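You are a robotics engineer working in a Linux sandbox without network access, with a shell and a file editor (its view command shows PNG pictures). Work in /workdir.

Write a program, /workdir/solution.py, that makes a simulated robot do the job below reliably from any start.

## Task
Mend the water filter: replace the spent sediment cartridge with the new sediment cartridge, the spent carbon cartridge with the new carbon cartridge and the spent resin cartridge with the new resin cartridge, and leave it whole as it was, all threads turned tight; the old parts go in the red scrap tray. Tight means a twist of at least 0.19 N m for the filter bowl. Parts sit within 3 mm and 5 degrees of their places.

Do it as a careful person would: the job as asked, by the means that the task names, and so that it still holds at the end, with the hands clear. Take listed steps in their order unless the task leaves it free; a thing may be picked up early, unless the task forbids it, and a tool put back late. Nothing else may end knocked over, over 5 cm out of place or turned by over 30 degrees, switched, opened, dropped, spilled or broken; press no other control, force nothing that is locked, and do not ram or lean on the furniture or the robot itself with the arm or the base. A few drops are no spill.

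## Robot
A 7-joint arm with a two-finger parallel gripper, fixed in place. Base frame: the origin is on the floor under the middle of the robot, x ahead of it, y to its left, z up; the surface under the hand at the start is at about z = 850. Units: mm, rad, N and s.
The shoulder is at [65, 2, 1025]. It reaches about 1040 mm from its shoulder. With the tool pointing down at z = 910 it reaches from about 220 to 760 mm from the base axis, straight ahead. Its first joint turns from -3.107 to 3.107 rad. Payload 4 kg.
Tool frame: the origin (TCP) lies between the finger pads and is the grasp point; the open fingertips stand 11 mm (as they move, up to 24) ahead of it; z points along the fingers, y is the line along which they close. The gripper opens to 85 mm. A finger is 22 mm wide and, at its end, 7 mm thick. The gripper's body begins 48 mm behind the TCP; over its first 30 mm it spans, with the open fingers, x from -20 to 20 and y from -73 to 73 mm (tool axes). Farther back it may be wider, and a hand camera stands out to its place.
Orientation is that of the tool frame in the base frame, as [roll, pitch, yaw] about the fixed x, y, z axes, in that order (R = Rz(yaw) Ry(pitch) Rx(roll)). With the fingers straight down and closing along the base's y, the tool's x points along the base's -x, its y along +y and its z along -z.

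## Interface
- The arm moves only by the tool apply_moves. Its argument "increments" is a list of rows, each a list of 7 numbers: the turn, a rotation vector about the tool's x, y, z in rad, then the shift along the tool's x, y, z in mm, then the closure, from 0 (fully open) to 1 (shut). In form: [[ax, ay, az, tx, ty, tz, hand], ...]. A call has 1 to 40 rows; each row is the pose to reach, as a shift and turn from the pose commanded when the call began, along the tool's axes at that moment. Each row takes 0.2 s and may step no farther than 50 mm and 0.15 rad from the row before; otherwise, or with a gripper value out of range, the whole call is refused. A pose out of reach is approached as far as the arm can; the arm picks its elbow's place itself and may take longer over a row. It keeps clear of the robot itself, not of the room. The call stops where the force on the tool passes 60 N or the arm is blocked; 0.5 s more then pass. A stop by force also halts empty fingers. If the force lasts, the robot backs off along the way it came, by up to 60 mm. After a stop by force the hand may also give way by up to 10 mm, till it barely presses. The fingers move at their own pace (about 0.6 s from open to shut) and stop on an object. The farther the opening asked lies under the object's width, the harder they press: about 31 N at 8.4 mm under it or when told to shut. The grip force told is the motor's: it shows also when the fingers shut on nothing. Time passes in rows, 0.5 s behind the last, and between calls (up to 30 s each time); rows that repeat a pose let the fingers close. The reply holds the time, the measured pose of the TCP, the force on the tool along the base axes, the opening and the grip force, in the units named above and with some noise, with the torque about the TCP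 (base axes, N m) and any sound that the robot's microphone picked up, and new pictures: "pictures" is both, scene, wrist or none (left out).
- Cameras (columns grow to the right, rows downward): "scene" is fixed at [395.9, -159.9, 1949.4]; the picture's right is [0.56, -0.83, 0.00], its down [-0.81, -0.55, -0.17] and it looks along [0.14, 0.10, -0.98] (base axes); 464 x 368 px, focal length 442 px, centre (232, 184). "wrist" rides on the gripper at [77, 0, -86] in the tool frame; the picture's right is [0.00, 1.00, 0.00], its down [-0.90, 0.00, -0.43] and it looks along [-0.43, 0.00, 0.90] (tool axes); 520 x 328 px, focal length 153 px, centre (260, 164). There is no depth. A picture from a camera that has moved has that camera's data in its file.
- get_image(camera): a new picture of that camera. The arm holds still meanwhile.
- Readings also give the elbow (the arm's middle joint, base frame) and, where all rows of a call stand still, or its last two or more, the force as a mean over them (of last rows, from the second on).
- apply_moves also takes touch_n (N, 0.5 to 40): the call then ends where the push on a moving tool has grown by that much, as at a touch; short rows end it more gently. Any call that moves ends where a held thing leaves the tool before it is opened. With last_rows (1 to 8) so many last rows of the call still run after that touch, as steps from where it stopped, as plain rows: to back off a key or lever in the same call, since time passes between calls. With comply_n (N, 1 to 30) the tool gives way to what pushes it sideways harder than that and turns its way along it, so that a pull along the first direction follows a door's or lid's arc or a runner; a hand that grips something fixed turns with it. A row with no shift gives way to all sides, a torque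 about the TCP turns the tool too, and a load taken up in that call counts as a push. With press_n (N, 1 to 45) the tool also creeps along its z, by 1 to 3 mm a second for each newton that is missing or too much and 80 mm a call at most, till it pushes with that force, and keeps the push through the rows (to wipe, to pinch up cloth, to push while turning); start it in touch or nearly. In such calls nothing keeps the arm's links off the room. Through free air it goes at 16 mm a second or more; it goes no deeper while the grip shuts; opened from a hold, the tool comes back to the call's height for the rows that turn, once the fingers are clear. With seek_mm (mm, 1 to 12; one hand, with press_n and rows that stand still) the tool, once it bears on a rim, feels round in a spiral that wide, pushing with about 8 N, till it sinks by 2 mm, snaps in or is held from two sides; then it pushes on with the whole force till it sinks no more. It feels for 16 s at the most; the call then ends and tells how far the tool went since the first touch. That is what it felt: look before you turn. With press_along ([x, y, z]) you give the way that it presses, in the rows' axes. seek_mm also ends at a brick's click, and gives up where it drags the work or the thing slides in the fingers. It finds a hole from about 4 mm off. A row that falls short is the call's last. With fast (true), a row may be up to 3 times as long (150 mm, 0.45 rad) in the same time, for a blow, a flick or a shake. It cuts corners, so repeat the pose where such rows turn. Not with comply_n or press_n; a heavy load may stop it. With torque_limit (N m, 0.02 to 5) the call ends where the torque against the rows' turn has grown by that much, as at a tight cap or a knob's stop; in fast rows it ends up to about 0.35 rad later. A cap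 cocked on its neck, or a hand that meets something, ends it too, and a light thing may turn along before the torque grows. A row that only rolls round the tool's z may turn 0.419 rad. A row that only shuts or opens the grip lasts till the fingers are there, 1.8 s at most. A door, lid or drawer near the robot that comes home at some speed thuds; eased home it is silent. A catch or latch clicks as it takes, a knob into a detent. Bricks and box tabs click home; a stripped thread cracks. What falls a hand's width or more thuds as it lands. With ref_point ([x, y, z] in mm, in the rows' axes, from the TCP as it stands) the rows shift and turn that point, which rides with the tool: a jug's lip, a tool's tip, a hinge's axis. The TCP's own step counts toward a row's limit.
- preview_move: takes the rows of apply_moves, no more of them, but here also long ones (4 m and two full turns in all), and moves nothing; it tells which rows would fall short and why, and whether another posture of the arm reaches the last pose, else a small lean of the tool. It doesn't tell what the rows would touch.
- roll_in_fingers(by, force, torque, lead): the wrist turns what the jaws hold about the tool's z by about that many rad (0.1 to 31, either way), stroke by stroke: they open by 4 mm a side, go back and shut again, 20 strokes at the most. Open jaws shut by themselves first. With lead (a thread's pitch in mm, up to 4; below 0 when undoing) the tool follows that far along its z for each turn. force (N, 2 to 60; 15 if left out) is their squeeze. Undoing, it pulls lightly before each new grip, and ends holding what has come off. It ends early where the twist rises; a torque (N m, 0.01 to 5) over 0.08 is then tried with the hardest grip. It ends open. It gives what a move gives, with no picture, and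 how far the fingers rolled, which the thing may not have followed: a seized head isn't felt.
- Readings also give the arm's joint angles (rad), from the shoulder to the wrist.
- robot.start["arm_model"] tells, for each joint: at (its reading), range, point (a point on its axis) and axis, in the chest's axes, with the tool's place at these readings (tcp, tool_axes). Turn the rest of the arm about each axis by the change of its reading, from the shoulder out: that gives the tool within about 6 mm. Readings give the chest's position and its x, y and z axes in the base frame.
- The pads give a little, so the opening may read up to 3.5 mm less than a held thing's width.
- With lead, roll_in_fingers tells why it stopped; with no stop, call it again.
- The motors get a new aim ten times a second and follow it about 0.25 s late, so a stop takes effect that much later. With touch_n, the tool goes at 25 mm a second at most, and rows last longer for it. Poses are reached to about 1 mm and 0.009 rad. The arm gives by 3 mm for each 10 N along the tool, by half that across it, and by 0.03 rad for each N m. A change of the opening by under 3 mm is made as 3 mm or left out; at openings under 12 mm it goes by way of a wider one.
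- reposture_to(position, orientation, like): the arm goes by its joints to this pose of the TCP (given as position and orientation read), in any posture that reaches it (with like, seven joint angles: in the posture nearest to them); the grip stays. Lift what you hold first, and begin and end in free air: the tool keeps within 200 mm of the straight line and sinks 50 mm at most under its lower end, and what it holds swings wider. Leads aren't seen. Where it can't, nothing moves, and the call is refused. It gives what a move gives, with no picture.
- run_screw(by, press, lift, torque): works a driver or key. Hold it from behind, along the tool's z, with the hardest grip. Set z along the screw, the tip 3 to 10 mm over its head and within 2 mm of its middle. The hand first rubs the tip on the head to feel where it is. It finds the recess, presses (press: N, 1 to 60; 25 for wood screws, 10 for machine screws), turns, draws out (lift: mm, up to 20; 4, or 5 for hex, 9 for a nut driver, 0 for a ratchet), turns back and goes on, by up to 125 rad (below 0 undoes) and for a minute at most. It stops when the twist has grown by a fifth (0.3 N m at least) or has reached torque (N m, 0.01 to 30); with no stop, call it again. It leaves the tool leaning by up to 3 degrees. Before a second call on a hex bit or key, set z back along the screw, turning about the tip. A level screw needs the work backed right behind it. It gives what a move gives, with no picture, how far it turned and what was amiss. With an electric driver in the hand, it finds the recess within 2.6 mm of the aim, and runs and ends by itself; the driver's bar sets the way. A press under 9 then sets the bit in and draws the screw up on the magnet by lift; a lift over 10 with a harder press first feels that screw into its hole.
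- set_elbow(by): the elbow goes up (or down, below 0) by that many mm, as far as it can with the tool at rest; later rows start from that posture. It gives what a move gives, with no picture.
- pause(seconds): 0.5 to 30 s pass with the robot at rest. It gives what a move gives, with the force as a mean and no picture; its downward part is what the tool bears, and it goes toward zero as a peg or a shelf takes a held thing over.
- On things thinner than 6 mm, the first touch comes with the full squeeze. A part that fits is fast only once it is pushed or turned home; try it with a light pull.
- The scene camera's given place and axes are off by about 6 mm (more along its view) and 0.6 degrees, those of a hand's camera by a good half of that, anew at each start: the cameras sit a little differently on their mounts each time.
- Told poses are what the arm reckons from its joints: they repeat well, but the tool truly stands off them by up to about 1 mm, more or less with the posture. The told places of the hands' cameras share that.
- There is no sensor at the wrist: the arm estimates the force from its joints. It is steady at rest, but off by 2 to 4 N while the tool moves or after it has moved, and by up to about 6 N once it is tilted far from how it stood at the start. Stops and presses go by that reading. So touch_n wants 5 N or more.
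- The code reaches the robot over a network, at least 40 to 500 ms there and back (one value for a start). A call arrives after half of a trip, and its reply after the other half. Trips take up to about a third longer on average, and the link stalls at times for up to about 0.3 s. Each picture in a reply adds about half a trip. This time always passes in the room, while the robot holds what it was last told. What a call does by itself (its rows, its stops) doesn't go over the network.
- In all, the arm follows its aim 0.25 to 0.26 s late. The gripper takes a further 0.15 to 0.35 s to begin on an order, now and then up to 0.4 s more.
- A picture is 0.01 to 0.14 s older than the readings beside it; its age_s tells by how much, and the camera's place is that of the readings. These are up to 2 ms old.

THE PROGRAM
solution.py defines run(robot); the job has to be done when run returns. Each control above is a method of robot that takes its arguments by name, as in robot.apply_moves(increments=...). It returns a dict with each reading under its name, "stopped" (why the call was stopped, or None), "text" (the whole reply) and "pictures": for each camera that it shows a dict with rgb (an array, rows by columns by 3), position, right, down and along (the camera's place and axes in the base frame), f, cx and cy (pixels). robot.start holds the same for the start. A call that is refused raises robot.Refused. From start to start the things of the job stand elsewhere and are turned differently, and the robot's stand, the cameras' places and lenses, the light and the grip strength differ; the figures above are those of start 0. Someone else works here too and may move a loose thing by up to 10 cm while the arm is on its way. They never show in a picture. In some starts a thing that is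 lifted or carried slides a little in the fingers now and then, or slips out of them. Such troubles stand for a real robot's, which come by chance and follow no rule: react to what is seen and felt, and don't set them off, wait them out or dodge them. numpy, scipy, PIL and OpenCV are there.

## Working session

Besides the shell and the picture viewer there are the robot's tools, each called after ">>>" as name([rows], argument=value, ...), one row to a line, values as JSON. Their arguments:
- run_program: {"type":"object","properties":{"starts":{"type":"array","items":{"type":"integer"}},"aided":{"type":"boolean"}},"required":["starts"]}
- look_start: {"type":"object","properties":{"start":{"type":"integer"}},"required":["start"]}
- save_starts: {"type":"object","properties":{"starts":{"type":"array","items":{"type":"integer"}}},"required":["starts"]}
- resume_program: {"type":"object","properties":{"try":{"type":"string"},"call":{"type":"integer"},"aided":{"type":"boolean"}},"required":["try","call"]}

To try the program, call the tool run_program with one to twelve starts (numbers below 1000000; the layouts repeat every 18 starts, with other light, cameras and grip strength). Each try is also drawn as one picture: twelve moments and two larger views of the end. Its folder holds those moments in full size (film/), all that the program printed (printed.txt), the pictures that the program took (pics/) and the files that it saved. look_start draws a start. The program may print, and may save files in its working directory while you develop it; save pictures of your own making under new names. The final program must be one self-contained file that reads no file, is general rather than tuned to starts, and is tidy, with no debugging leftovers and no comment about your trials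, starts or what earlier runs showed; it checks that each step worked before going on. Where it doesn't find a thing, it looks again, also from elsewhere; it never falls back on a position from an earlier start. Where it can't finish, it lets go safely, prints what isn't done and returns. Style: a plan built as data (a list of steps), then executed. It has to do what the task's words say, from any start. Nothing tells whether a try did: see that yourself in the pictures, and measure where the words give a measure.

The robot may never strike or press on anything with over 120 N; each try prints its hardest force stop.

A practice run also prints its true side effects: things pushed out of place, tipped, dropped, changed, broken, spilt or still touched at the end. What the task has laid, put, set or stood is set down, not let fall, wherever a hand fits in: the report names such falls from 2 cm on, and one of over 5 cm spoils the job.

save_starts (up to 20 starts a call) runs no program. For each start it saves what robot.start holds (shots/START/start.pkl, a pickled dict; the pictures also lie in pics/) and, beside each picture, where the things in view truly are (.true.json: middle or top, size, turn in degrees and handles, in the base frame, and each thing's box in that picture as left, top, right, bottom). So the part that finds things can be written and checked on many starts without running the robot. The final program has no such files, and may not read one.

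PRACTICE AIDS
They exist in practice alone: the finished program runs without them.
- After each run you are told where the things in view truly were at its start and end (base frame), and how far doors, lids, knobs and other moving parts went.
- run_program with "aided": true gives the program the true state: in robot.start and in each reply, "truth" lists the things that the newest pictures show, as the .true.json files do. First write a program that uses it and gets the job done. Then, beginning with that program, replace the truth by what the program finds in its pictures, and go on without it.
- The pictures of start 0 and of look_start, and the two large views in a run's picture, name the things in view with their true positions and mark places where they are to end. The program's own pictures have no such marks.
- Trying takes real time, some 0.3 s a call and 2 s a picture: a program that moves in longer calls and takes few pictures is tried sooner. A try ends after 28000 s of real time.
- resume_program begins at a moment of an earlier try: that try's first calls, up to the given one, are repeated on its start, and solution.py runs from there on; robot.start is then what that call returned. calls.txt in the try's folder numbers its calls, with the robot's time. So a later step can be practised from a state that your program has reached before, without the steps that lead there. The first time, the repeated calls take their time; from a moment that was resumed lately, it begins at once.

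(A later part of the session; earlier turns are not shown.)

```bash
cd /workdir && grep "nudge\|MOVED\|TOUCH\|drag\|tip" runs/021_start8/log.txt | head -60; wc -l src/*.py
```

```text
  84.9 nudge tip 1365.3324061540732 [-0.08 -1.   -0.  ]
  91.4 nudge steady bar 183 [ 33. -23.   0.] [ 603. -244.  913.] -0.07951953318740533
 115.5 view MOVED steady bar [578 -243 867] [34 -21 0] 90
 115.5 view MOVED red scrap tray [606 -367 865] [0 -10 0] 0
 125.7 nudge tip 147.09413262230885 [-0.09 -0.99 -0.  ]
 161.0 nudge tip 96.87264856479916 [-0.09 -0.99 -0.  ]
 196.5 nudge tip 99.6793878629974 [-0.09 -0.99 -0.  ]
 232.1 nudge tip 96.90710561883157 [-0.09 -0.99 -0.  ]
 267.7 nudge tip 98.25051718409044 [-0.09 -0.99 -0.  ]
 292.7 view MOVED red scrap tray [606 -377 865] [0 -4 0] 0
 307.0 nudge tip 97.76140395756107 [-0.09 -1.   -0.  ]
 338.2 nudge tip 162.10511471573497 [-0.09 -0.99 -0.  ]
 344.2 nudge steady bar 69 [-79. -38.   0.] [ 610. -267.  928.] -0.09060308276960269
 378.9 nudge tip 119.45660138566431 [-0.09 -0.99 -0.  ]
 411.2 nudge tip 93.28121511034644 [-0.09 -0.99 -0.  ]
 446.9 nudge tip 103.31722442853389 [-0.09 -0.99 -0.  ]
 482.0 nudge tip 112.23614728856256 [-0.09 -0.99 -0.  ]
 507.6 view MOVED steady bar [612 -264 867] [-2 -17 0] 90
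 507.6 view MOVED red scrap tray [606 -381 865] [-1 -27 0] 0
 522.1 nudge tip 22.632708595985335 [0.07 1.   0.  ]
 553.9 nudge tip 32.92271508385221 [0.07 1.   0.  ]
 577.5 view MOVED steady bar [610 -281 867] [2 32 0] 90
 577.5 view MOVED red scrap tray [605 -408 865] [0 2 0] 0
 588.5 nudge tip 37.279899288415365 [-0.07 -0.99 -0.  ]
 625.0 nudge tip 36.725927009474276 [-0.07 -1.   -0.  ]
 651.0 view MOVED steady bar [612 -249 867] [-2 -32 0] 90
 665.5 nudge tip 6.57390249336297 [0.07 1.   0.  ]
 699.0 nudge tip 33.237409650278835 [0.07 1.   0.  ]
 726.2 view MOVED steady bar [610 -281 867] [2 25 0] 90
 726.2 view MOVED red scrap tray [605 -406 865] [3 37 0] 0
 737.0 nudge tip 99.16033264387028 [-0.07 -1.   -0.  ]
 762.8 view MOVED red scrap tray [608 -369 865] [0 -2 0] 0
 773.6 nudge tip 96.81401990732779 [-0.07 -1.   -0.  ]
 808.4 nudge tip 117.15883730092283 [-0.07 -1.   -0.  ]
 843.2 nudge tip 106.91003487899417 [-0.07 -1.   -0.  ]
 879.0 nudge tip 99.83661391019726 [-0.07 -1.   -0.  ]
 914.7 nudge tip 112.33523842103992 [-0.07 -1.   -0.  ]
    72 src/collect.py
    35 src/drop.py
    15 src/exp1.py
    88 src/eyes.py
    83 src/geom.py
   140 src/goals.py
     9 src/head0.py
   784 src/job.py
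   252 src/motion.py
   159 src/parts.py
   290 src/shapes.py
     2 src/short.py
    62 src/trace.py
   115 src/view.py
  2106 total
```

```bash
cd /workdir && cat src/job.py
```

```text
# ----------------------------------------------------------------------------
# Finding, taking and putting parts
# ----------------------------------------------------------------------------

CARRY_HEIGHT = BENCH + 165      # a carried part's foot passes over the filter at this height
SEEN = 0.45                     # the share of its outline by which a part is recognised


class Workshop:
    """What the robot knows about the bench, and its ways to handle the parts."""

    def __init__(self, robot):
        self.arm = Arm(robot)
        self.eyes = Eyes(robot, self.arm)
        self.bar = Part("steady bar", BAR, 34, 26)
        self.bowls = {k: Part(f"{k} bowl", BOWL, 50, 92, screwed=True) for k in KINDS}
        self.new = {k: Part(f"new {k} cartridge", cartridge(CAP_COLOURS[k], NEW_COLOURS[k]), 37, 84) for k in KINDS}
        self.spent = {k: Part(f"spent {k} cartridge", cartridge(CAP_COLOURS[k], "brown"), 37, 84) for k in KINDS}
        self.parts = [self.bar, *self.bowls.values(), *self.new.values(), *self.spent.values()]
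        self.filter = self.tray = None
        self.offsets = dict(zip(KINDS, (-PITCH, 0.0, PITCH)))   # of each kind's station, along the filter
        self.held = self.hold = None    # the part in the hand, and its pose in the tool frame
        self.whereabouts = None         # where a part that is missing should be sought first
        self.bench = OnBench(self)

    # Looking

    def look(self):
        view = self.eyes.look()
        if self.held:
            self.check_hold(view)
            view.cover([self.held.pose.place(self.held.shape.hull(3))])
        return view

    def check_hold(self, view):
        """Measures how the held part sits in the fingers; it may have slid."""
        part, hand = self.held, self.arm.pose
        expected = hand @ self.hold
        axes = turn(bearing(np.cross(hand.R[:, 1], UP)) * UP)

        def refit(pose, spread):
            return fit(part.looks(pose), pose, [view], spread, axes, hand.p, reaches=(3, 2, 1.5))

        best = max((refit(expected.shifted(-slide * UP), [0, 0.5, 4, 0, 0, 0]) for slide in (0, -4, 4, 8, 12, 16)),
                   key=lambda f: f.count - 0.3 * norm(f.pose.p - expected.p))
        freer = refit(best.pose, [2, 0.5, 3, 0, 0 if part.round else 0.03, 0])
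        if not part.round or not stands(expected) or freer.count > 1.4 * best.count + 3:
            best = freer
        part.pose = best.pose if best.support > (0.4 if stands(expected) else 0.6) else expected
        self.hold = hand.inverse() @ part.pose
        trace("hold", self, best, expected)

    def go_over(self, p, twist=0.0, height=BENCH + 230):
        """Takes the empty hand to where its camera looks down on p."""
        heading = self.arm.azimuth(p) + twist
        spot = point(p, height) - 25 * direction(heading)
        spot = self.arm.around(self.arm.azimuth(spot), np.clip(self.arm.radius(spot), 300, 800), height)
        self.arm.set_opening(FULL_OPEN)
        self.arm.travel(Pose(spot, orient(heading)))

    def overlook(self, azimuth):
        """Pictures of the bench in this direction, from high up."""
        self.arm.set_opening(FULL_OPEN)
        self.arm.travel(Pose(self.arm.around(azimuth, 400, BENCH + 330), orient(azimuth, 0.25)))
        self.arm.raise_elbow()
        return self.eyes.survey()

    def outlooks(self, p):
        """Pictures from one place after another, first toward p."""
        for aside in (0, 0.5, -0.5, 1.0, -1.0):
            yield self.overlook(self.arm.azimuth(p) + aside)

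    def clutter(self, but):
        clutter = Clutter(self.eyes.recent, self.arm.shoulder)
        if but is not self.held:
            clutter.leave_out(but.shape, but.pose, 10)
        clutter.leave_out(TRAY, self.tray, -1)
        clutter.add([(p.shape, p.pose) for p in self.parts if p.pose and p is not but]
                    + [(block, self.filter.at_height(BENCH)) for block in FILTER_BASE]
                    + [(wall, self.tray @ pose) for wall, pose in TRAY_WALLS])
        return clutter

    def find_tray(self, views):
        """Returns whether the tray shows well in one of the views."""
        lies = [upright(BENCH * UP, a) for a in np.arange(30) * np.pi / 30]
        for view in views:
            starts = [pose for _, pose in search(TRAY, lies, [view], self.filter.p, 600, step=6, least=0.5)[:2]]
            fits = [fit(TRAY, pose, [view], [6, 6, 0, 0, 0, 0.06]) for pose in starts + [self.tray] if pose]
            best = max(fits, key=lambda f: f.count, default=None)
            trace("tray", best)
            if best and best.support > 0.55 and best.count > 50:
                self.move_tray(best.pose)
                return True
        return False

    def move_tray(self, pose):
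        if self.tray:
            pose = upright(pose.p, self.tray.heading + wrap(2 * (pose.heading - self.tray.heading)) / 2)
            for part in self.spent.values():
                if part.pose and part is not self.held and InTray(self).holds(part):
                    part.pose = pose @ self.tray.inverse() @ part.pose
        self.tray = pose

    def find_filter_again(self, views):
        """Refits the filter to the pegs and collars of the bowls that are on it."""
        row = Row(BOWL, [self.offsets[kind] for kind in KINDS if self.bowls[kind].screwed])
        spread = [3, 3, 0.3, 0, 0, 0.03]
        best = fit(row, self.filter, views, spread)
        if best.support < 0.78:
            lies = [upright(SEAT * UP, self.filter.heading + a) for a in np.arange(-0.7, 0.71, 0.04)]
            starts = search(row, lies, views[-1:], self.filter.p, 160, step=3, least=0.03)[:6]
            best = max([best] + [fit(row, pose, views, spread) for _, pose in starts], key=lambda f: f.count)
        trace("filter", self, best)
        if best.support < 0.55 or best.count < 40:
            raise Mishap("the filter is not to be seen")
        self.move_filter(best.pose.at_height(SEAT))

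    def move_filter(self, pose):
        for part in self.parts:
            if part.pose and part is not self.held and self.on_filter(part):
                part.pose = pose @ self.filter.inverse() @ part.pose
        self.filter = pose

    def on_filter(self, part):
        x, y, z = self.filter.inverse().place(part.pose.p)
        return stands(part.pose) and abs(wrap(2 * np.pi * x / PITCH)) < 0.5 and abs(y) < 6 and abs(x) < 90 and z > -6

    def measure(self, part, views):
        """Refits a part near where it was last seen; returns whether the newest view shows it."""
        pose, newest = part.pose, views[-1:]
        span = 20 if part.round else 110    # a bar that was moved along its length still fits in part
        found = search(part.looks(pose), [Pose(pose.p[2] * UP, pose.R)], newest, pose.p, span, step=2, least=0.1)
        best = max((part.fit(start, newest) for start in [pose] + [p for _, p in found[:2]]), key=lambda f: f.count)
        trace("measure", self, part, best)
        if best.support < (SEEN if level(pose) else 0.7 * SEEN) or best.count < 20:
            return False
        stayed = len(views) > 1 and norm(best.pose.p - pose.p) < 6
        part.pose = part.fit(best.pose, views).pose if stayed else best.pose
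        return True

    def sightings(self, part, views, centre, span, fallen=True):
        """Fits of what looks like the part and is not known to be something else, the likeliest first."""
        taken = part.misses + [p.middle for p in self.parts if p.pose and p is not part and p.width == part.width]
        rated = []
        for view in views:
            for lies in part.lies(fallen):
                shape, step = part.looks(lies[0]), 3 if span < 100 else 4
                for score, pose in search(shape, lies, [view], centre, span, step, least=0.12)[:25]:
                    found = part.fit(pose, [view], studied=False)
                    if all(norm((middle_of(shape, found.pose) - other)[:2]) > 28 for other in taken):
                        rated.append((np.sqrt(score) * found.support * min(found.count / 30, 1), found))
        trace("sightings", self, part, rated)
        return [found for merit, found in sorted(rated, key=lambda r: -r[0]) if merit > 0.2]

    def locate(self, part):
        """Seeks a part whose place is not known, and looks at what it finds from close by."""
        near = self.filter.p if self.whereabouts is None else self.whereabouts
        part.misses = []
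        for views in self.outlooks(near):
            for found in self.sightings(part, views, self.arm.shoulder, 920)[:4]:
                middle = middle_of(part.shape, found.pose)
                if all(norm((middle - miss)[:2]) > 28 for miss in part.misses):
                    if self.inspect(part, middle):
                        return
                    part.misses.append(middle)
        if self.inspect(part, near):
            return
        raise Mishap(f"the {part.name} is not to be seen")

    def inspect(self, part, spot):
        """Looks down on a spot; returns whether the part is about there, and notes how it lies."""
        self.go_over(spot)
        views = self.eyes.survey()[:1]
        found = [f for f in self.sightings(part, views, spot, 90) if f.support > SEEN]
        part.pose = found[0].pose if found else None
        if found and (not level(part.pose) or part.pose.p[2] > BENCH + 9):
            views = self.study_fallen(part, views)
        if found and part.is_cartridge:
            self.tell_ends_apart(part, views)
        return bool(found)

    def study_fallen(self, part, views):
        """Looks at a fallen part from both ends and fits it afresh; returns all the views."""
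        self.find_tray(views)
        for heading in (part.lengthwise, part.lengthwise + np.pi):
            spot = part.middle + (140 if part.is_cartridge else 70) * direction(heading)
            azimuth = self.arm.azimuth(spot)
            spot = self.arm.around(azimuth, np.clip(self.arm.radius(spot), 290, 800), max(BENCH + 210, part.top + 70))
            self.arm.travel(Pose(spot, orient(azimuth + np.clip(wrap(heading - azimuth), -2.3, 2.3))))
            views = views + self.eyes.survey()[:1]
        starts = [part.pose] + [found.pose for found in self.sightings(part, views, part.middle, 50)[:4]]
        if part.round and stands(part.pose):
            top = part.pose.place(part.shape.height * UP)
            starts += [part.pose.turned(0.35 * axis, top) for axis in direction(np.arange(8) * np.pi / 4)]
        loose = max((fit(part.looks(pose), pose, views, [10, 10, 12, 0.25, 0.25, 0.25], reaches=(8, 6, 5, 3, 2, 1.5))
                     for pose in starts), key=lambda f: f.count * f.support)
        trace("measure", self, part, loose)
        if loose.support > 0.4:
            part.pose = upright(loose.pose.p, loose.pose.heading) if level(loose.pose) else loose.pose
        return views

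    def tell_ends_apart(self, part, views):
        """A cartridge's foot is the end with the bore."""
        pose = part.pose
        foot = 0.6 if pose.axis[2] > 0.8 else self.bore(pose.p, -pose.axis, views)
        top = self.bore(pose.place(part.shape.height * UP), pose.axis, views)
        trace("bore", foot, top)
        if top < foot:
            part.pose = pose.turned(np.pi * pose.R[:, 0], part.middle)

    @staticmethod
    def bore(centre, normal, views):
        """How bright the middle of a cartridge's end is against the rest of it: low at the bore."""
        a = unit(np.cross(normal, [0.3, 0.5, 0.8]))
        angles = np.arange(12)[:, None] * np.pi / 6
        ring = np.cos(angles) * a + np.sin(angles) * np.cross(normal, a)
        facing = [(unit(v.camera.p - centre) @ normal, k) for k, v in enumerate(views)
                  if v.sees(centre + 12 * ring).min() > 0.9]
        cos, best = max(facing, default=(0, 0))
        if cos < 0.2:
            return 0.88
        value, project = views[best].hsv[2], views[best].project
        middle = sample(value, project(centre + np.vstack([1.5 * ring, 4 * ring])))
        return float(np.percentile(middle, 20) / np.median(sample(value, project(centre + 12 * ring))))

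    # Choosing how to hold a part and where to put it

    def best_pose(self, part, places, hold, twists, clutter, rise=0.0):
        """The cheapest of the places, spun to suit the hand, as (cost, pose).

        The arm should also reach `rise` higher without tipping the part.
        """
        best = (np.inf, None)
        for place, cost in places:
            points = hand_points(part.width + (20 if level(place) else 14))
            for pose in part.spins(place, hold, self.arm.azimuth(place.p), twists) if cost < best[0] else ():
                hand = pose @ hold.inverse()
                higher = hand.shifted(rise * UP)
                total = cost + 6 * abs(self.arm.wrist_angles(hand)[2]) + 100 * abs(hand.R[2, 1])
                total += 3 * max(SPARE - self.arm.spare(higher), 0) + 600 * self.arm.overbend(higher)
                total += sum(200 * ramp(abs(hand.R[:, 1] @ bump.R[:, 1]), 0.7, 1) for bump in part.bumps
                             if norm(hand.p - bump.p) < 20)
                if total < best[0] and hand.axis[2] < -0.42 and self.arm.reaches(hand, 8 if clutter else 2):
                    if hand.place(points)[:, 2].min() > BENCH - 0.5:
                        total += clutter.intrusion(hand.place(points)) if clutter else 0
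                        best = min(best, (total, pose), key=lambda b: b[0])
        return best

    def ways(self, part, goal, clutter):
        """The goal and the detours by way of the bench, each with its places."""
        ways = [(goal, 0), (self.bench, 150)]
        if part.round and not stands(part.pose):
            ways.append((LaidOnBench(self), 250))
        return [(way, [(pose, cost + detour) for pose, cost in way.places(part, clutter)]) for way, detour in ways]

    def best_way(self, part, hold, ways, clutter):
        """Where a part that is held like this is best put, as (cost, way, pose)."""
        best = (np.inf, None, None)
        for way, places in ways:
            if not way.fitted or hold.axis[2] < -np.cos(0.5):
                cost, pose = self.best_pose(part, [place for place in places if place[1] < best[0]], hold,
                                            way.twists, None if way.fitted else clutter, way.guided + 10)
                best = min(best, (cost, way, pose), key=lambda b: b[0])
        return best

    def cost_to_stand_up(self, part, pose, clutter):
        return min(self.best_pose(part, [(pose, awkward)], hold, ANY_TWIST, clutter, 25)[0]
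                   for hold, awkward in part.holds(pose)[:20:4])

    def choose_grasp(self, part, goal):
        """The hand's best pose to take a part toward its goal, as (cost, hand)."""
        clutter = self.clutter(part)
        ways, seated = self.ways(part, goal, clutter), self.on_filter(part)
        twists, around = (OnFilter.twists, None) if seated else (ANY_TWIST, clutter)
        best = (np.inf, None)
< truncated lines 276-445 >
...k as soon as the thread lets go."""
        self.grip_on_axis(bowl, -STROKE / 2)
        first, seat = self.arm.pose, bowl.pose
        for stroke in range(9):
            gripped = self.arm.pose
            for third in range(3):
                tight = stroke == third == 0 and seat.p[2] < SEAT + 3
                self.arm.twist(-STROKE / 3, pull=0 if tight else 5)
                if self.arm.pose.p[2] > gripped.p[2] + 6:
                    bowl.pose, bowl.screwed = seat.shifted((self.arm.pose.p[2] - first.p[2]) * UP), False
                    return self.take_hold(bowl)
            self.arm.open_to(bowl.width + 18)
            risen = min((stroke + 1) * STROKE * THREAD_LEAD / (2 * np.pi), SEAT + THREAD_RUN - seat.p[2])
            self.arm.move(first.shifted(risen * UP), tolerance=1.0)
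            self.arm.open_to(0)
        self.arm.open_to(bowl.width + 18)
        raise Mishap(f"the {bowl.name} does not come off")

    def lift_off(self, load):
        """Lifts the held part straight off its place, without a turn that might catch a thread.

        `load` is what the empty hand bore.
        """
        part, start = self.held, self.arm.pose
        covers_cartridge = part.shape is BOWL and self.on_filter(part)
        self.lift(16, step=8)
        if self.arm.load - load > 10:
            self.arm.move(start, step=4)
            self.held, part.screwed = None, covers_cartridge
            self.arm.open_to(part.width + 18)
            raise Mishap(f"the {part.name} does not come free")
        if covers_cartridge:
            self.lift(SEAT + 104 - (self.arm.pose @ self.hold).p[2])

    def put(self, goal):
        """Sets the held part down by touch, at the goal or on the way to it, and lets go."""
        part = self.held
        for _ in range(4):
            clutter = self.clutter(part)
            _, way, place = self.best_way(part, self.hold, self.ways(part, goal, clutter), clutter)
            if place is None:
                break
            floor = CARRY_HEIGHT + max(pose.p[2] - pose.place(part.shape.hull())[:, 2].min()
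                                       for pose in (part.pose, place))
            self.carry(way.lookout(part, place).at_height(floor), "travel", floor=floor)
            view = self.look()
            self.eyes.recent = self.eyes.recent[-5:] + [view]
            place = way.review(part, place, view)
            trace("place", self, part, place, way)
            if place:
                self.carry(place.at_height(floor))
                if self.lower(part, place, way):
                    self.release()
                    if way is not goal and part.pose:
                        self.inspect(part, part.middle)
                    return
        raise Mishap(f"there is no way to put the {part.name} down")

    def lower(self, part, place, goal):
        """Returns whether the held part has come to rest at its place; if not, it is lifted again."""
        def height():
            self.look()
            return part.pose.p[2] - place.p[2]

        clear, depth, leeway = goal.guided + 9, *((8, 4) if goal.fitted else (20, 8))
        below = place.shifted(-depth * UP)
        self.carry(place.shifted(clear * UP))
        self.look()
        self.carry(place.shifted(clear * UP), tolerance=0.7 if goal.fitted else 3)
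        touched = clear > 40 and self.carry(place.shifted(20 * UP), "feel", step=5)
        touched = touched or self.carry(below, "feel", step=2.5)
        if height() > 4:
            touched = self.carry(below, "feel", step=2.5)
            if height() > 4 and goal.fitted:
                self.arm.press_down(12, seek_mm=5)
                self.carry((self.arm.pose @ self.hold).at_height(place.p[2] - 8), "feel", step=2.5)
        trace("lower", self, part, place, touched)
        rest = height()
        if rest < leeway and (touched or rest > -leeway):
            if goal.fitted:
                self.arm.press_down(goal.push)
            return True
        self.lift(clear + 10 - rest)
        return False

    def release(self):
        """Opens, rises, and looks at how the part has stayed."""
        part, self.held = self.held, None
        part.pose = self.arm.pose @ self.hold
        if stands(part.pose):
            part.pose = upright(part.pose.p, part.pose.heading)
        self.arm.open_to(part.width + 14)
        self.arm.move(self.arm.pose.at_height(max(part.top + 70, BENCH + 140)), step=15)
        if not self.measure(part, [self.look()]):
            self.whereabouts, part.pose = part.pose.p, None

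    def pick(self, part, goal):
        """Takes a part and lifts it off its place; a fallen one may have to be nudged clear instead."""
        load = self.arm.load
        if part.screwed:
            self.unscrew(part)
        else:
            cost, hand = self.choose_grasp(part, goal)
            loose = not (stands(part.pose) if part.round else self.on_filter(part))
            if loose and (part.bumps or cost > CLASH):
                return self.nudge(part)
            if hand is None:
                raise Mishap(f"the {part.name} is out of reach")
            self.approach(part, hand)
            self.close_on(part)
        self.lift_off(load)

    def bring(self, part, goal):
        """Gets a part to its goal from wherever it is, if need be in stages."""
        for _ in range(8):
            if self.held is not part:
                if part.pose is None:
                    self.locate(part)
                if goal.holds(part):
                    return
                self.pick(part, goal)
            if self.held:
                self.put(goal)
        raise Mishap(f"the {part.name} does not get to its place")

    def recover(self, mishap):
        """Makes ready to try again."""
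        dropped = isinstance(mishap, Dropped)
        if dropped:
            self.whereabouts = self.arm.pose.p
            self.held.pose, self.held = None, None
        self.rise()
        if dropped:
            self.check_filter()


# ----------------------------------------------------------------------------
# The steps of the job
# ----------------------------------------------------------------------------

class Job(Workshop):
    def station(self, kind):
        return OnFilter(self, self.offsets[kind], SEAT, guided=18, push=15)

    def find_filter(self):
        """Finds the filter by its bar."""
        azimuth = self.arm.azimuth(self.arm.pose.p)
        self.arm.settle_posture(Pose(self.arm.around(azimuth, 380, BENCH + 330), orient(azimuth)))
        lies = [upright(BAR_SEAT * UP, a) for a in np.arange(45) * np.pi / 45]
        for views in self.outlooks(self.arm.pose.p):
            for view in views:
                for _, pose in search(BAR, lies, [view], self.arm.shoulder, 900, least=0.6)[:1]:
                    if self.bar.fit(pose, [view]).support > 0.65:
                        self.filter = pose.at_height(SEAT)
                        return
        raise Mishap("the filter is not to be seen")

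    def find_scrap_tray(self):
        for views in self.outlooks(self.tray.p if self.tray else self.filter.p):
            if self.find_tray(views):
                return
        raise Mishap("the red tray is not to be seen")

    def calibrate(self):
        """Views of the bar from all round tell where it is and how the cameras sit on their mounts."""
        far, scene = self.overlook(self.arm.azimuth(self.filter.p))
        lies = [upright(BAR_SEAT * UP, self.filter.heading + a) for a in np.arange(-0.8, 0.81, 0.05)]
        found = search(BAR, lies, [far], self.filter.p, 160, least=0.5)
        if not found:
            raise Mishap("the steady bar is not to be seen")
        bar = fit(BAR, found[0][1], [far], [8, 8, 0, 0, 0, 0.05]).pose
        azimuth, views = self.arm.azimuth(bar.p), [far]
        for twist, aside in ((1.5, 0), (0, 45), (0, -45), (-1.5, 0)):
            spot = point(bar.p + aside * direction(azimuth + np.pi / 2), BENCH + 205)
            self.arm.travel(Pose(spot, orient(azimuth + twist)))
            views.append(self.eyes.look())
        found = fit(BAR, bar, views, [8, 8, 0.5, 0, 0, 0.05], mount_spread=[3, 3, 6, 0.006, 0.006, 0.006],
                    reaches=(10, 8, 6, 4, 3, 2, 1.5, 1.5))
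        trace("calibrate", self, found)
        if found.support < 0.65:
            raise Mishap("the views of the steady bar do not agree")
        self.eyes.mount["wrist"] = found.mount
        self.bar.pose, self.filter = found.pose, found.pose.at_height(SEAT)
        self.eyes.mount["scene"] = self.scene_mount(scene)
        self.eyes.recent = [far, scene]
        for part in self.new.values():
            found = self.sightings(part, [far, scene], self.arm.shoulder, 920, fallen=False)
            part.pose = found[0].pose if found else None

    def scene_mount(self, view):
        """The shift of the scene camera that puts the bar where the wrist camera found it."""
        lie = Pose(BAR_SEAT * UP, self.bar.pose.R)
        for _, pose in search(BAR, [lie], [view], self.bar.pose.p, 40, step=2, least=0.5)[:1]:
            off = self.bar.pose.p - fit(BAR, pose, [view], [4, 4, 0, 0, 0, 0.02]).pose.p
            mount = np.concatenate([view.camera.R.T @ (view.camera.p + off - view.told.p), np.zeros(3)])
            view.remount(mount)
            return mount
        return self.eyes.mount["scene"]

    def take_bar_off(self):
        if self.bar.pose is None:
            self.locate(self.bar)
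            if abs(self.bar.pose.p[2] - BAR_SEAT) < 4:
                self.filter = upright(point(self.bar.pose.p, SEAT), self.bar.pose.heading)
        self.bring(self.bar, self.bench)

    def tell_stations_apart(self):
        """The caps of the spent cartridges show their colours through the bowls."""
        self.go_over(self.filter.p)
        view = self.look()
        self.find_filter_again([view])
        ring = 14 * direction(np.arange(24) * np.pi / 12) + 92 * UP
        offsets = (-PITCH, 0.0, PITCH)
        r, g, b = np.array([np.median(sample(view.rgb, view.project(self.filter.place(ring + [x, 0, 0]))), axis=0)
                            for x in offsets]).T
        picks = {"sediment": np.argmax(b / r), "carbon": np.argmax(g * g / (r * b)), "resin": np.argmax(r / g)}
        trace("stations", r, g, b, picks)
        if len(set(picks.values())) < 3:
            raise Mishap("the cartridges' colours are unclear")
        for kind, k in picks.items():
            self.offsets[kind] = offsets[k]
            self.bowls[kind].pose = self.spent[kind].pose = self.station(kind).pose()

    def take_bowl_off(self, kind):
        if self.bowls[kind].screwed:
            self.overlook(self.arm.azimuth(self.filter.p))
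            self.go_over(self.filter.p)
            self.find_filter_again([self.look()])
        self.bring(self.bowls[kind], self.bench)

    def scrap_spent(self, kind):
        if not self.held:
            self.find_scrap_tray()
        self.bring(self.spent[kind], InTray(self))

    def seat_new(self, kind):
        part = self.new[kind]
        if not self.held and part.pose and not self.on_filter(part):
            self.whereabouts = part.pose.p
            self.inspect(part, part.middle)
        self.bring(part, self.station(kind))

    def put_bowl_on(self, kind):
        bowl = self.bowls[kind]
        if self.held is not bowl:
            self.seat_new(kind)
        self.bring(bowl, OnFilter(self, self.offsets[kind], SEAT + THREAD_RUN, guided=86, push=6))

    def tighten_bowl(self, kind):
        bowl = self.bowls[kind]
        self.grip_on_axis(bowl, STROKE / 2)
        for _ in range(3):
            stopped, _ = self.arm.roll(by=24, force=30, lead=THREAD_LEAD, torque=TIGHT)
            if stopped:
                break
        self.arm.move(self.arm.pose.shifted(55 * UP), step=12)
        bowl.pose = self.station(kind).pose()
        if not self.measure(bowl, [self.look()]) or "torque asked for" not in stopped or bowl.pose.p[2] > SEAT + 2.5:
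            raise Mishap(f"the {bowl.name} is not tight")
        bowl.screwed = True

    def put_bar_on(self):
        if not self.held:
            self.overlook(self.arm.azimuth(self.filter.p))
        self.bring(self.bar, OnFilter(self, 0.0, BAR_SEAT, guided=13, push=6))

    def withdraw(self):
        self.overlook(self.arm.azimuth(self.filter.p))

    def put_down(self):
        if self.held:
            self.put(self.bench)

    def let_go(self):
        """Lowers what is still held till it rests on something, opens and rises."""
        if self.held:
            self.arm.feel(self.arm.pose.at_height(BENCH + 25), step=4)
            width, self.held = self.held.width, None
            self.arm.open_to(width + 14)
        self.arm.move(self.arm.pose.at_height(max(self.arm.pose.p[2], BENCH + 260)))
        self.arm.open_to(FULL_OPEN)


# ----------------------------------------------------------------------------
# The plan
# ----------------------------------------------------------------------------

@dataclass(frozen=True)
class Step:
    title: str
    action: object
    arguments: tuple = ()
    tries: int = 8


def build_plan():
    plan = [Step("find the filter", Job.find_filter),
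            Step("calibrate the cameras", Job.calibrate),
            Step("find the scrap tray", Job.find_scrap_tray),
            Step("take the steady bar off", Job.take_bar_off),
            Step("tell the stations apart", Job.tell_stations_apart)]
    for kind in KINDS:
        plan += [Step(f"unscrew the {kind} bowl and stand it aside", Job.take_bowl_off, (kind,)),
                 Step(f"put the spent {kind} cartridge in the scrap tray", Job.scrap_spent, (kind,)),
                 Step(f"seat the new {kind} cartridge", Job.seat_new, (kind,)),
                 Step(f"put the {kind} bowl back", Job.put_bowl_on, (kind,)),
                 Step(f"screw the {kind} bowl tight", Job.tighten_bowl, (kind,))]
    return plan + [Step("put the steady bar back", Job.put_bar_on),
                   Step("take the hand clear", Job.withdraw)]


GIVING_UP = [Step("put down what is held", Job.put_down, tries=2), Step("let go", Job.let_go, tries=3)]


def execute(job, step, robot):
    """Does a step, trying again after a mishap; returns whether it worked."""
    mishap = None
    for _ in range(step.tries):
        try:
            trace("step", job, step)
            if mishap:
                job.recover(mishap)
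            step.action(job, *step.arguments)
            return True
        except (Mishap, robot.Refused) as error:
            mishap = error
            trace("mishap", error)
            print(f"{step.title}: {error}")
    return False


def run(robot):
    job, plan = Job(robot), build_plan()
    for done, step in enumerate(plan):
        if not execute(job, step, robot):
            for last in GIVING_UP:
                execute(job, last, robot)
            print("Not done: " + "; ".join(later.title for later in plan[done:]))
            return
    print("The filter is mended.")
```

```bash
cd /workdir && sed -n 268,450p src/job.py
```

```text
                   for hold, awkward in part.holds(pose)[:20:4])

    def choose_grasp(self, part, goal):
        """The hand's best pose to take a part toward its goal, as (cost, hand)."""
        clutter = self.clutter(part)
        ways, seated = self.ways(part, goal, clutter), self.on_filter(part)
        twists, around = (OnFilter.twists, None) if seated else (ANY_TWIST, clutter)
        best = (np.inf, None)
        for hold, awkward in part.holds(part.pose):
            if not seated or hold.axis[2] < -np.cos(0.5):
                cost, source = self.best_pose(part, [(part.pose, awkward)], hold, twists, around, 25)
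                if cost < best[0]:
                    cost += self.best_way(part, hold, ways, clutter)[0]
                    best = min(best, (cost, source @ hold.inverse()), key=lambda b: b[0])
        trace("grasp", self, part, best)
        return best

    # Handling

    def approach(self, part, hand):
        """Brings the open fingers round a part, checking on the way that it is still there."""
        planned = part.pose

        def aim(lift):
            now, was = part.middle, middle_of(part.shape, planned)
            along = 0 if part.round and stands(planned) else 2 if part.round else 0
            swing = wrap(bearing(part.pose.R[:, along]) - bearing(planned.R[:, along]))
            target = hand.turned(swing * UP, was).shifted(now - was)
            return target.at_height(max(target.p[2], min(hand.p[2], BENCH + 28)) + lift)

        def sink(lift):
            if self.arm.feel(aim(lift), step=5) and self.arm.pose.p[2] > aim(lift).p[2] + 5:
                part.bumps.append(hand)
                raise Mishap(f"something is in the way of the {part.name}")

        above = part.top + 30 - hand.p[2]
        self.arm.set_opening(part.width + (18 if level(planned) else 12))
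        self.arm.travel(aim(max(above + 55, BENCH + 175 - hand.p[2])))
        if hand.p[2] + above + 55 < BENCH + 170:
            sink(above + 55)
        views = [self.look()]
        self.confirm(part, views, 25)
        sink(above)
        self.confirm(part, views + [self.look()], 12)
        self.arm.move(aim(above), tolerance=1.2)
        sink(0)
        if level(planned):
            self.confirm(part, [self.look()], 8)

    def confirm(self, part, views, leeway):
        before = part.pose
        if not self.measure(part, views) or norm((part.pose.p - before.p)[:2]) > leeway:
            part.pose = before
            self.lose(part)

    def lose(self, part):
        self.whereabouts = part.pose.p
        if part.round and self.on_filter(part):
            self.rise()
            self.check_filter()
        else:
            part.pose = None
        raise Mishap(f"the {part.name} is not where it was")

    def check_filter(self):
        """Finds the filter afresh, and sees whether the loose part on it is still there."""
        self.go_over(self.filter.p)
        view = self.look()
        self.find_filter_again([view])
        bowls = [bowl.pose.p for bowl in self.bowls.values() if bowl.pose]
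        for part in self.parts:
            if part.round and part.pose and self.on_filter(part) and not part.screwed:
                covered = part.is_cartridge and any(norm(part.pose.p - p) < 20 for p in bowls)
                if not covered and not self.measure(part, [view]):
                    part.pose = None

    def rise(self):
        self.arm.move(self.arm.pose.at_height(max(self.arm.pose.p[2], BENCH + 210)))

    def nudge(self, part):
        """Works a fallen part free with the shut fingertips."""
        clutter, middle = self.clutter(part), part.middle
        self.arm.set_opening(0)
        if not self.tip_over(part, clutter):
            self.rise()
            self.drag(part, clutter)
        self.rise()
        part.bumps = []
        if self.inspect(part, middle) and norm(part.middle - middle) > 8:
            part.pulls = []

    def fingertips(self, part, clutter, tips, by):
        """The shut hand's best pose to move its fingertips from a point by a shift, as (cost, hand)."""
        def cost(hand):
            points = hand.place(hand_points(0)) + 3 * UP
            return (np.mean([clutter.intrusion(points + s * by) for s in (0, 0.5, 1)])
                    + 15 * abs(self.arm.wrist_angles(hand)[2]) + 10 * max(4 - self.arm.spare(hand.shifted(by)), 0))

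        hands = [self.arm.within_reach(Pose(tips + TIPS, orient(part.lengthwise + a))) for a in np.arange(4) * np.pi / 2]
        return min(((cost(hand), hand) for hand in hands), key=lambda h: h[0])

    def tip_over(self, part, clutter):
        """Pushes the bar over if it stands on its edge with room beside it; returns whether it did."""
        if part.round or abs(part.pose.R[2, 1]) < 0.8:
            return False
        options = []
        for side in (part.pose.axis * [1, 1, 0], -part.pose.axis * [1, 1, 0]):
            cost, hand = self.fingertips(part, clutter, point(part.middle - 27 * side, part.top - 9), 40 * side)
            options.append((cost + clutter.depth(part.footprint() + 24 * side), hand, side))
        cost, hand, side = min(options, key=lambda option: option[0])
        trace("nudge", "tip", cost, side.round(2))
        if cost > 150:
            return False
        self.arm.travel(hand.at_height(BENCH + 190))
        if self.arm.feel(hand, step=5):
            return False
        self.arm.feel(hand.shifted(40 * side), step=3)
        return True

    def drag(self, part, clutter):
        """Presses on a part and slides or rolls it to where it leaves more room for the fingers."""
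        along = direction(part.lengthwise)
        across, options = np.cross(UP, along), []
        grasps = np.array([Pose(point(part.middle + x * along, BENCH + 28), orient(part.lengthwise + a)).place(
            hand_points(part.width + 20)) for x in (-20, 0, 20) for a in (0, np.pi)])
        for x, y, _ in lattice((-75, -35, 0, 35, 75), (-17, 0, 17) if part.round else (-45, -20, 0, 20, 45), 0):
            shift, rolled = x * along + y * across, y * across * part.round
            cost = clutter.depth(grasps + shift).min() + 0.3 * norm(shift) + CLASH * (x == y == 0)
            cost += np.mean([clutter.depth(part.footprint() + s * shift) for s in (0.25, 0.5, 0.75, 1)])
            cost += sum(300 * ramp(unit(shift) @ pull, 0.6, 1) for pull in part.pulls)
            for aside in (0, -25, 25):
                tips = point(part.middle + aside * along - rolled / 2, part.top)
                awkward, hand = self.fingertips(part, clutter, tips, shift + rolled)
                options.append((cost + awkward + abs(aside), hand, shift + rolled))
        cost, hand, by = min(options, key=lambda option: option[0])
        trace("nudge", part.name, round(cost), by.round(), hand.p.round(), hand.heading)
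        part.pulls.append(unit(by))
        self.arm.travel(hand.at_height(BENCH + 190))
        if self.arm.feel(hand.shifted(30 * UP), step=5):
            return
        if self.arm.feel(hand.shifted((part.middle[2] - part.top) * UP), step=2.5):
            self.arm.press_down(6, by=by, touch_n=15)

    def close_on(self, part):
        self.arm.open_to(0)
        if abs(self.arm.opening - part.width) > 4:
            self.arm.open_to(part.width + 18)
            self.lose(part)
        self.take_hold(part)

    def take_hold(self, part):
        hand = self.arm.pose
        side = -1 if part.round else np.sign(hand.R[:, 1] @ part.pose.R[:, 1])
        hold = hand.inverse() @ squared(part.pose, hand, side * hand.R[:, 1])
        self.held, self.hold = part, hold.shifted([0, -hold.place(part.grip_height * UP)[1], 0])
        part.bumps, part.pulls = [], []
        self.arm.set_opening(0)
        self.arm.load_width = part.width
        self.look()

    def carry(self, pose, how="move", **options):
        """Moves the hand so that the held part comes to a pose."""
        return getattr(self.arm, how)(pose @ self.hold.inverse(), self.hold.p, **options)

    def lift(self, by, step=12.0):
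        self.carry((self.arm.pose @ self.hold).shifted(by * UP), step=step)

    def grip_on_axis(self, bowl, twist):
        """Shuts the fingers on a bowl on its neck, with the tool on the thread's axis."""
        def hand():
            return Pose(bowl.pose.place(bowl.grip_height * UP), orient(self.arm.azimuth(bowl.pose.p) + twist))

        self.approach(bowl, hand())
        self.arm.move(hand(), tolerance=0.8)
        self.arm.open_to(0)

    def unscrew(self, bowl):
        """Turns a bowl under a light pull, so that it rises off its neck as soon as the thread lets go."""
        self.grip_on_axis(bowl, -STROKE / 2)
        first, seat = self.arm.pose, bowl.pose
        for stroke in range(9):
            gripped = self.arm.pose
            for third in range(3):
```

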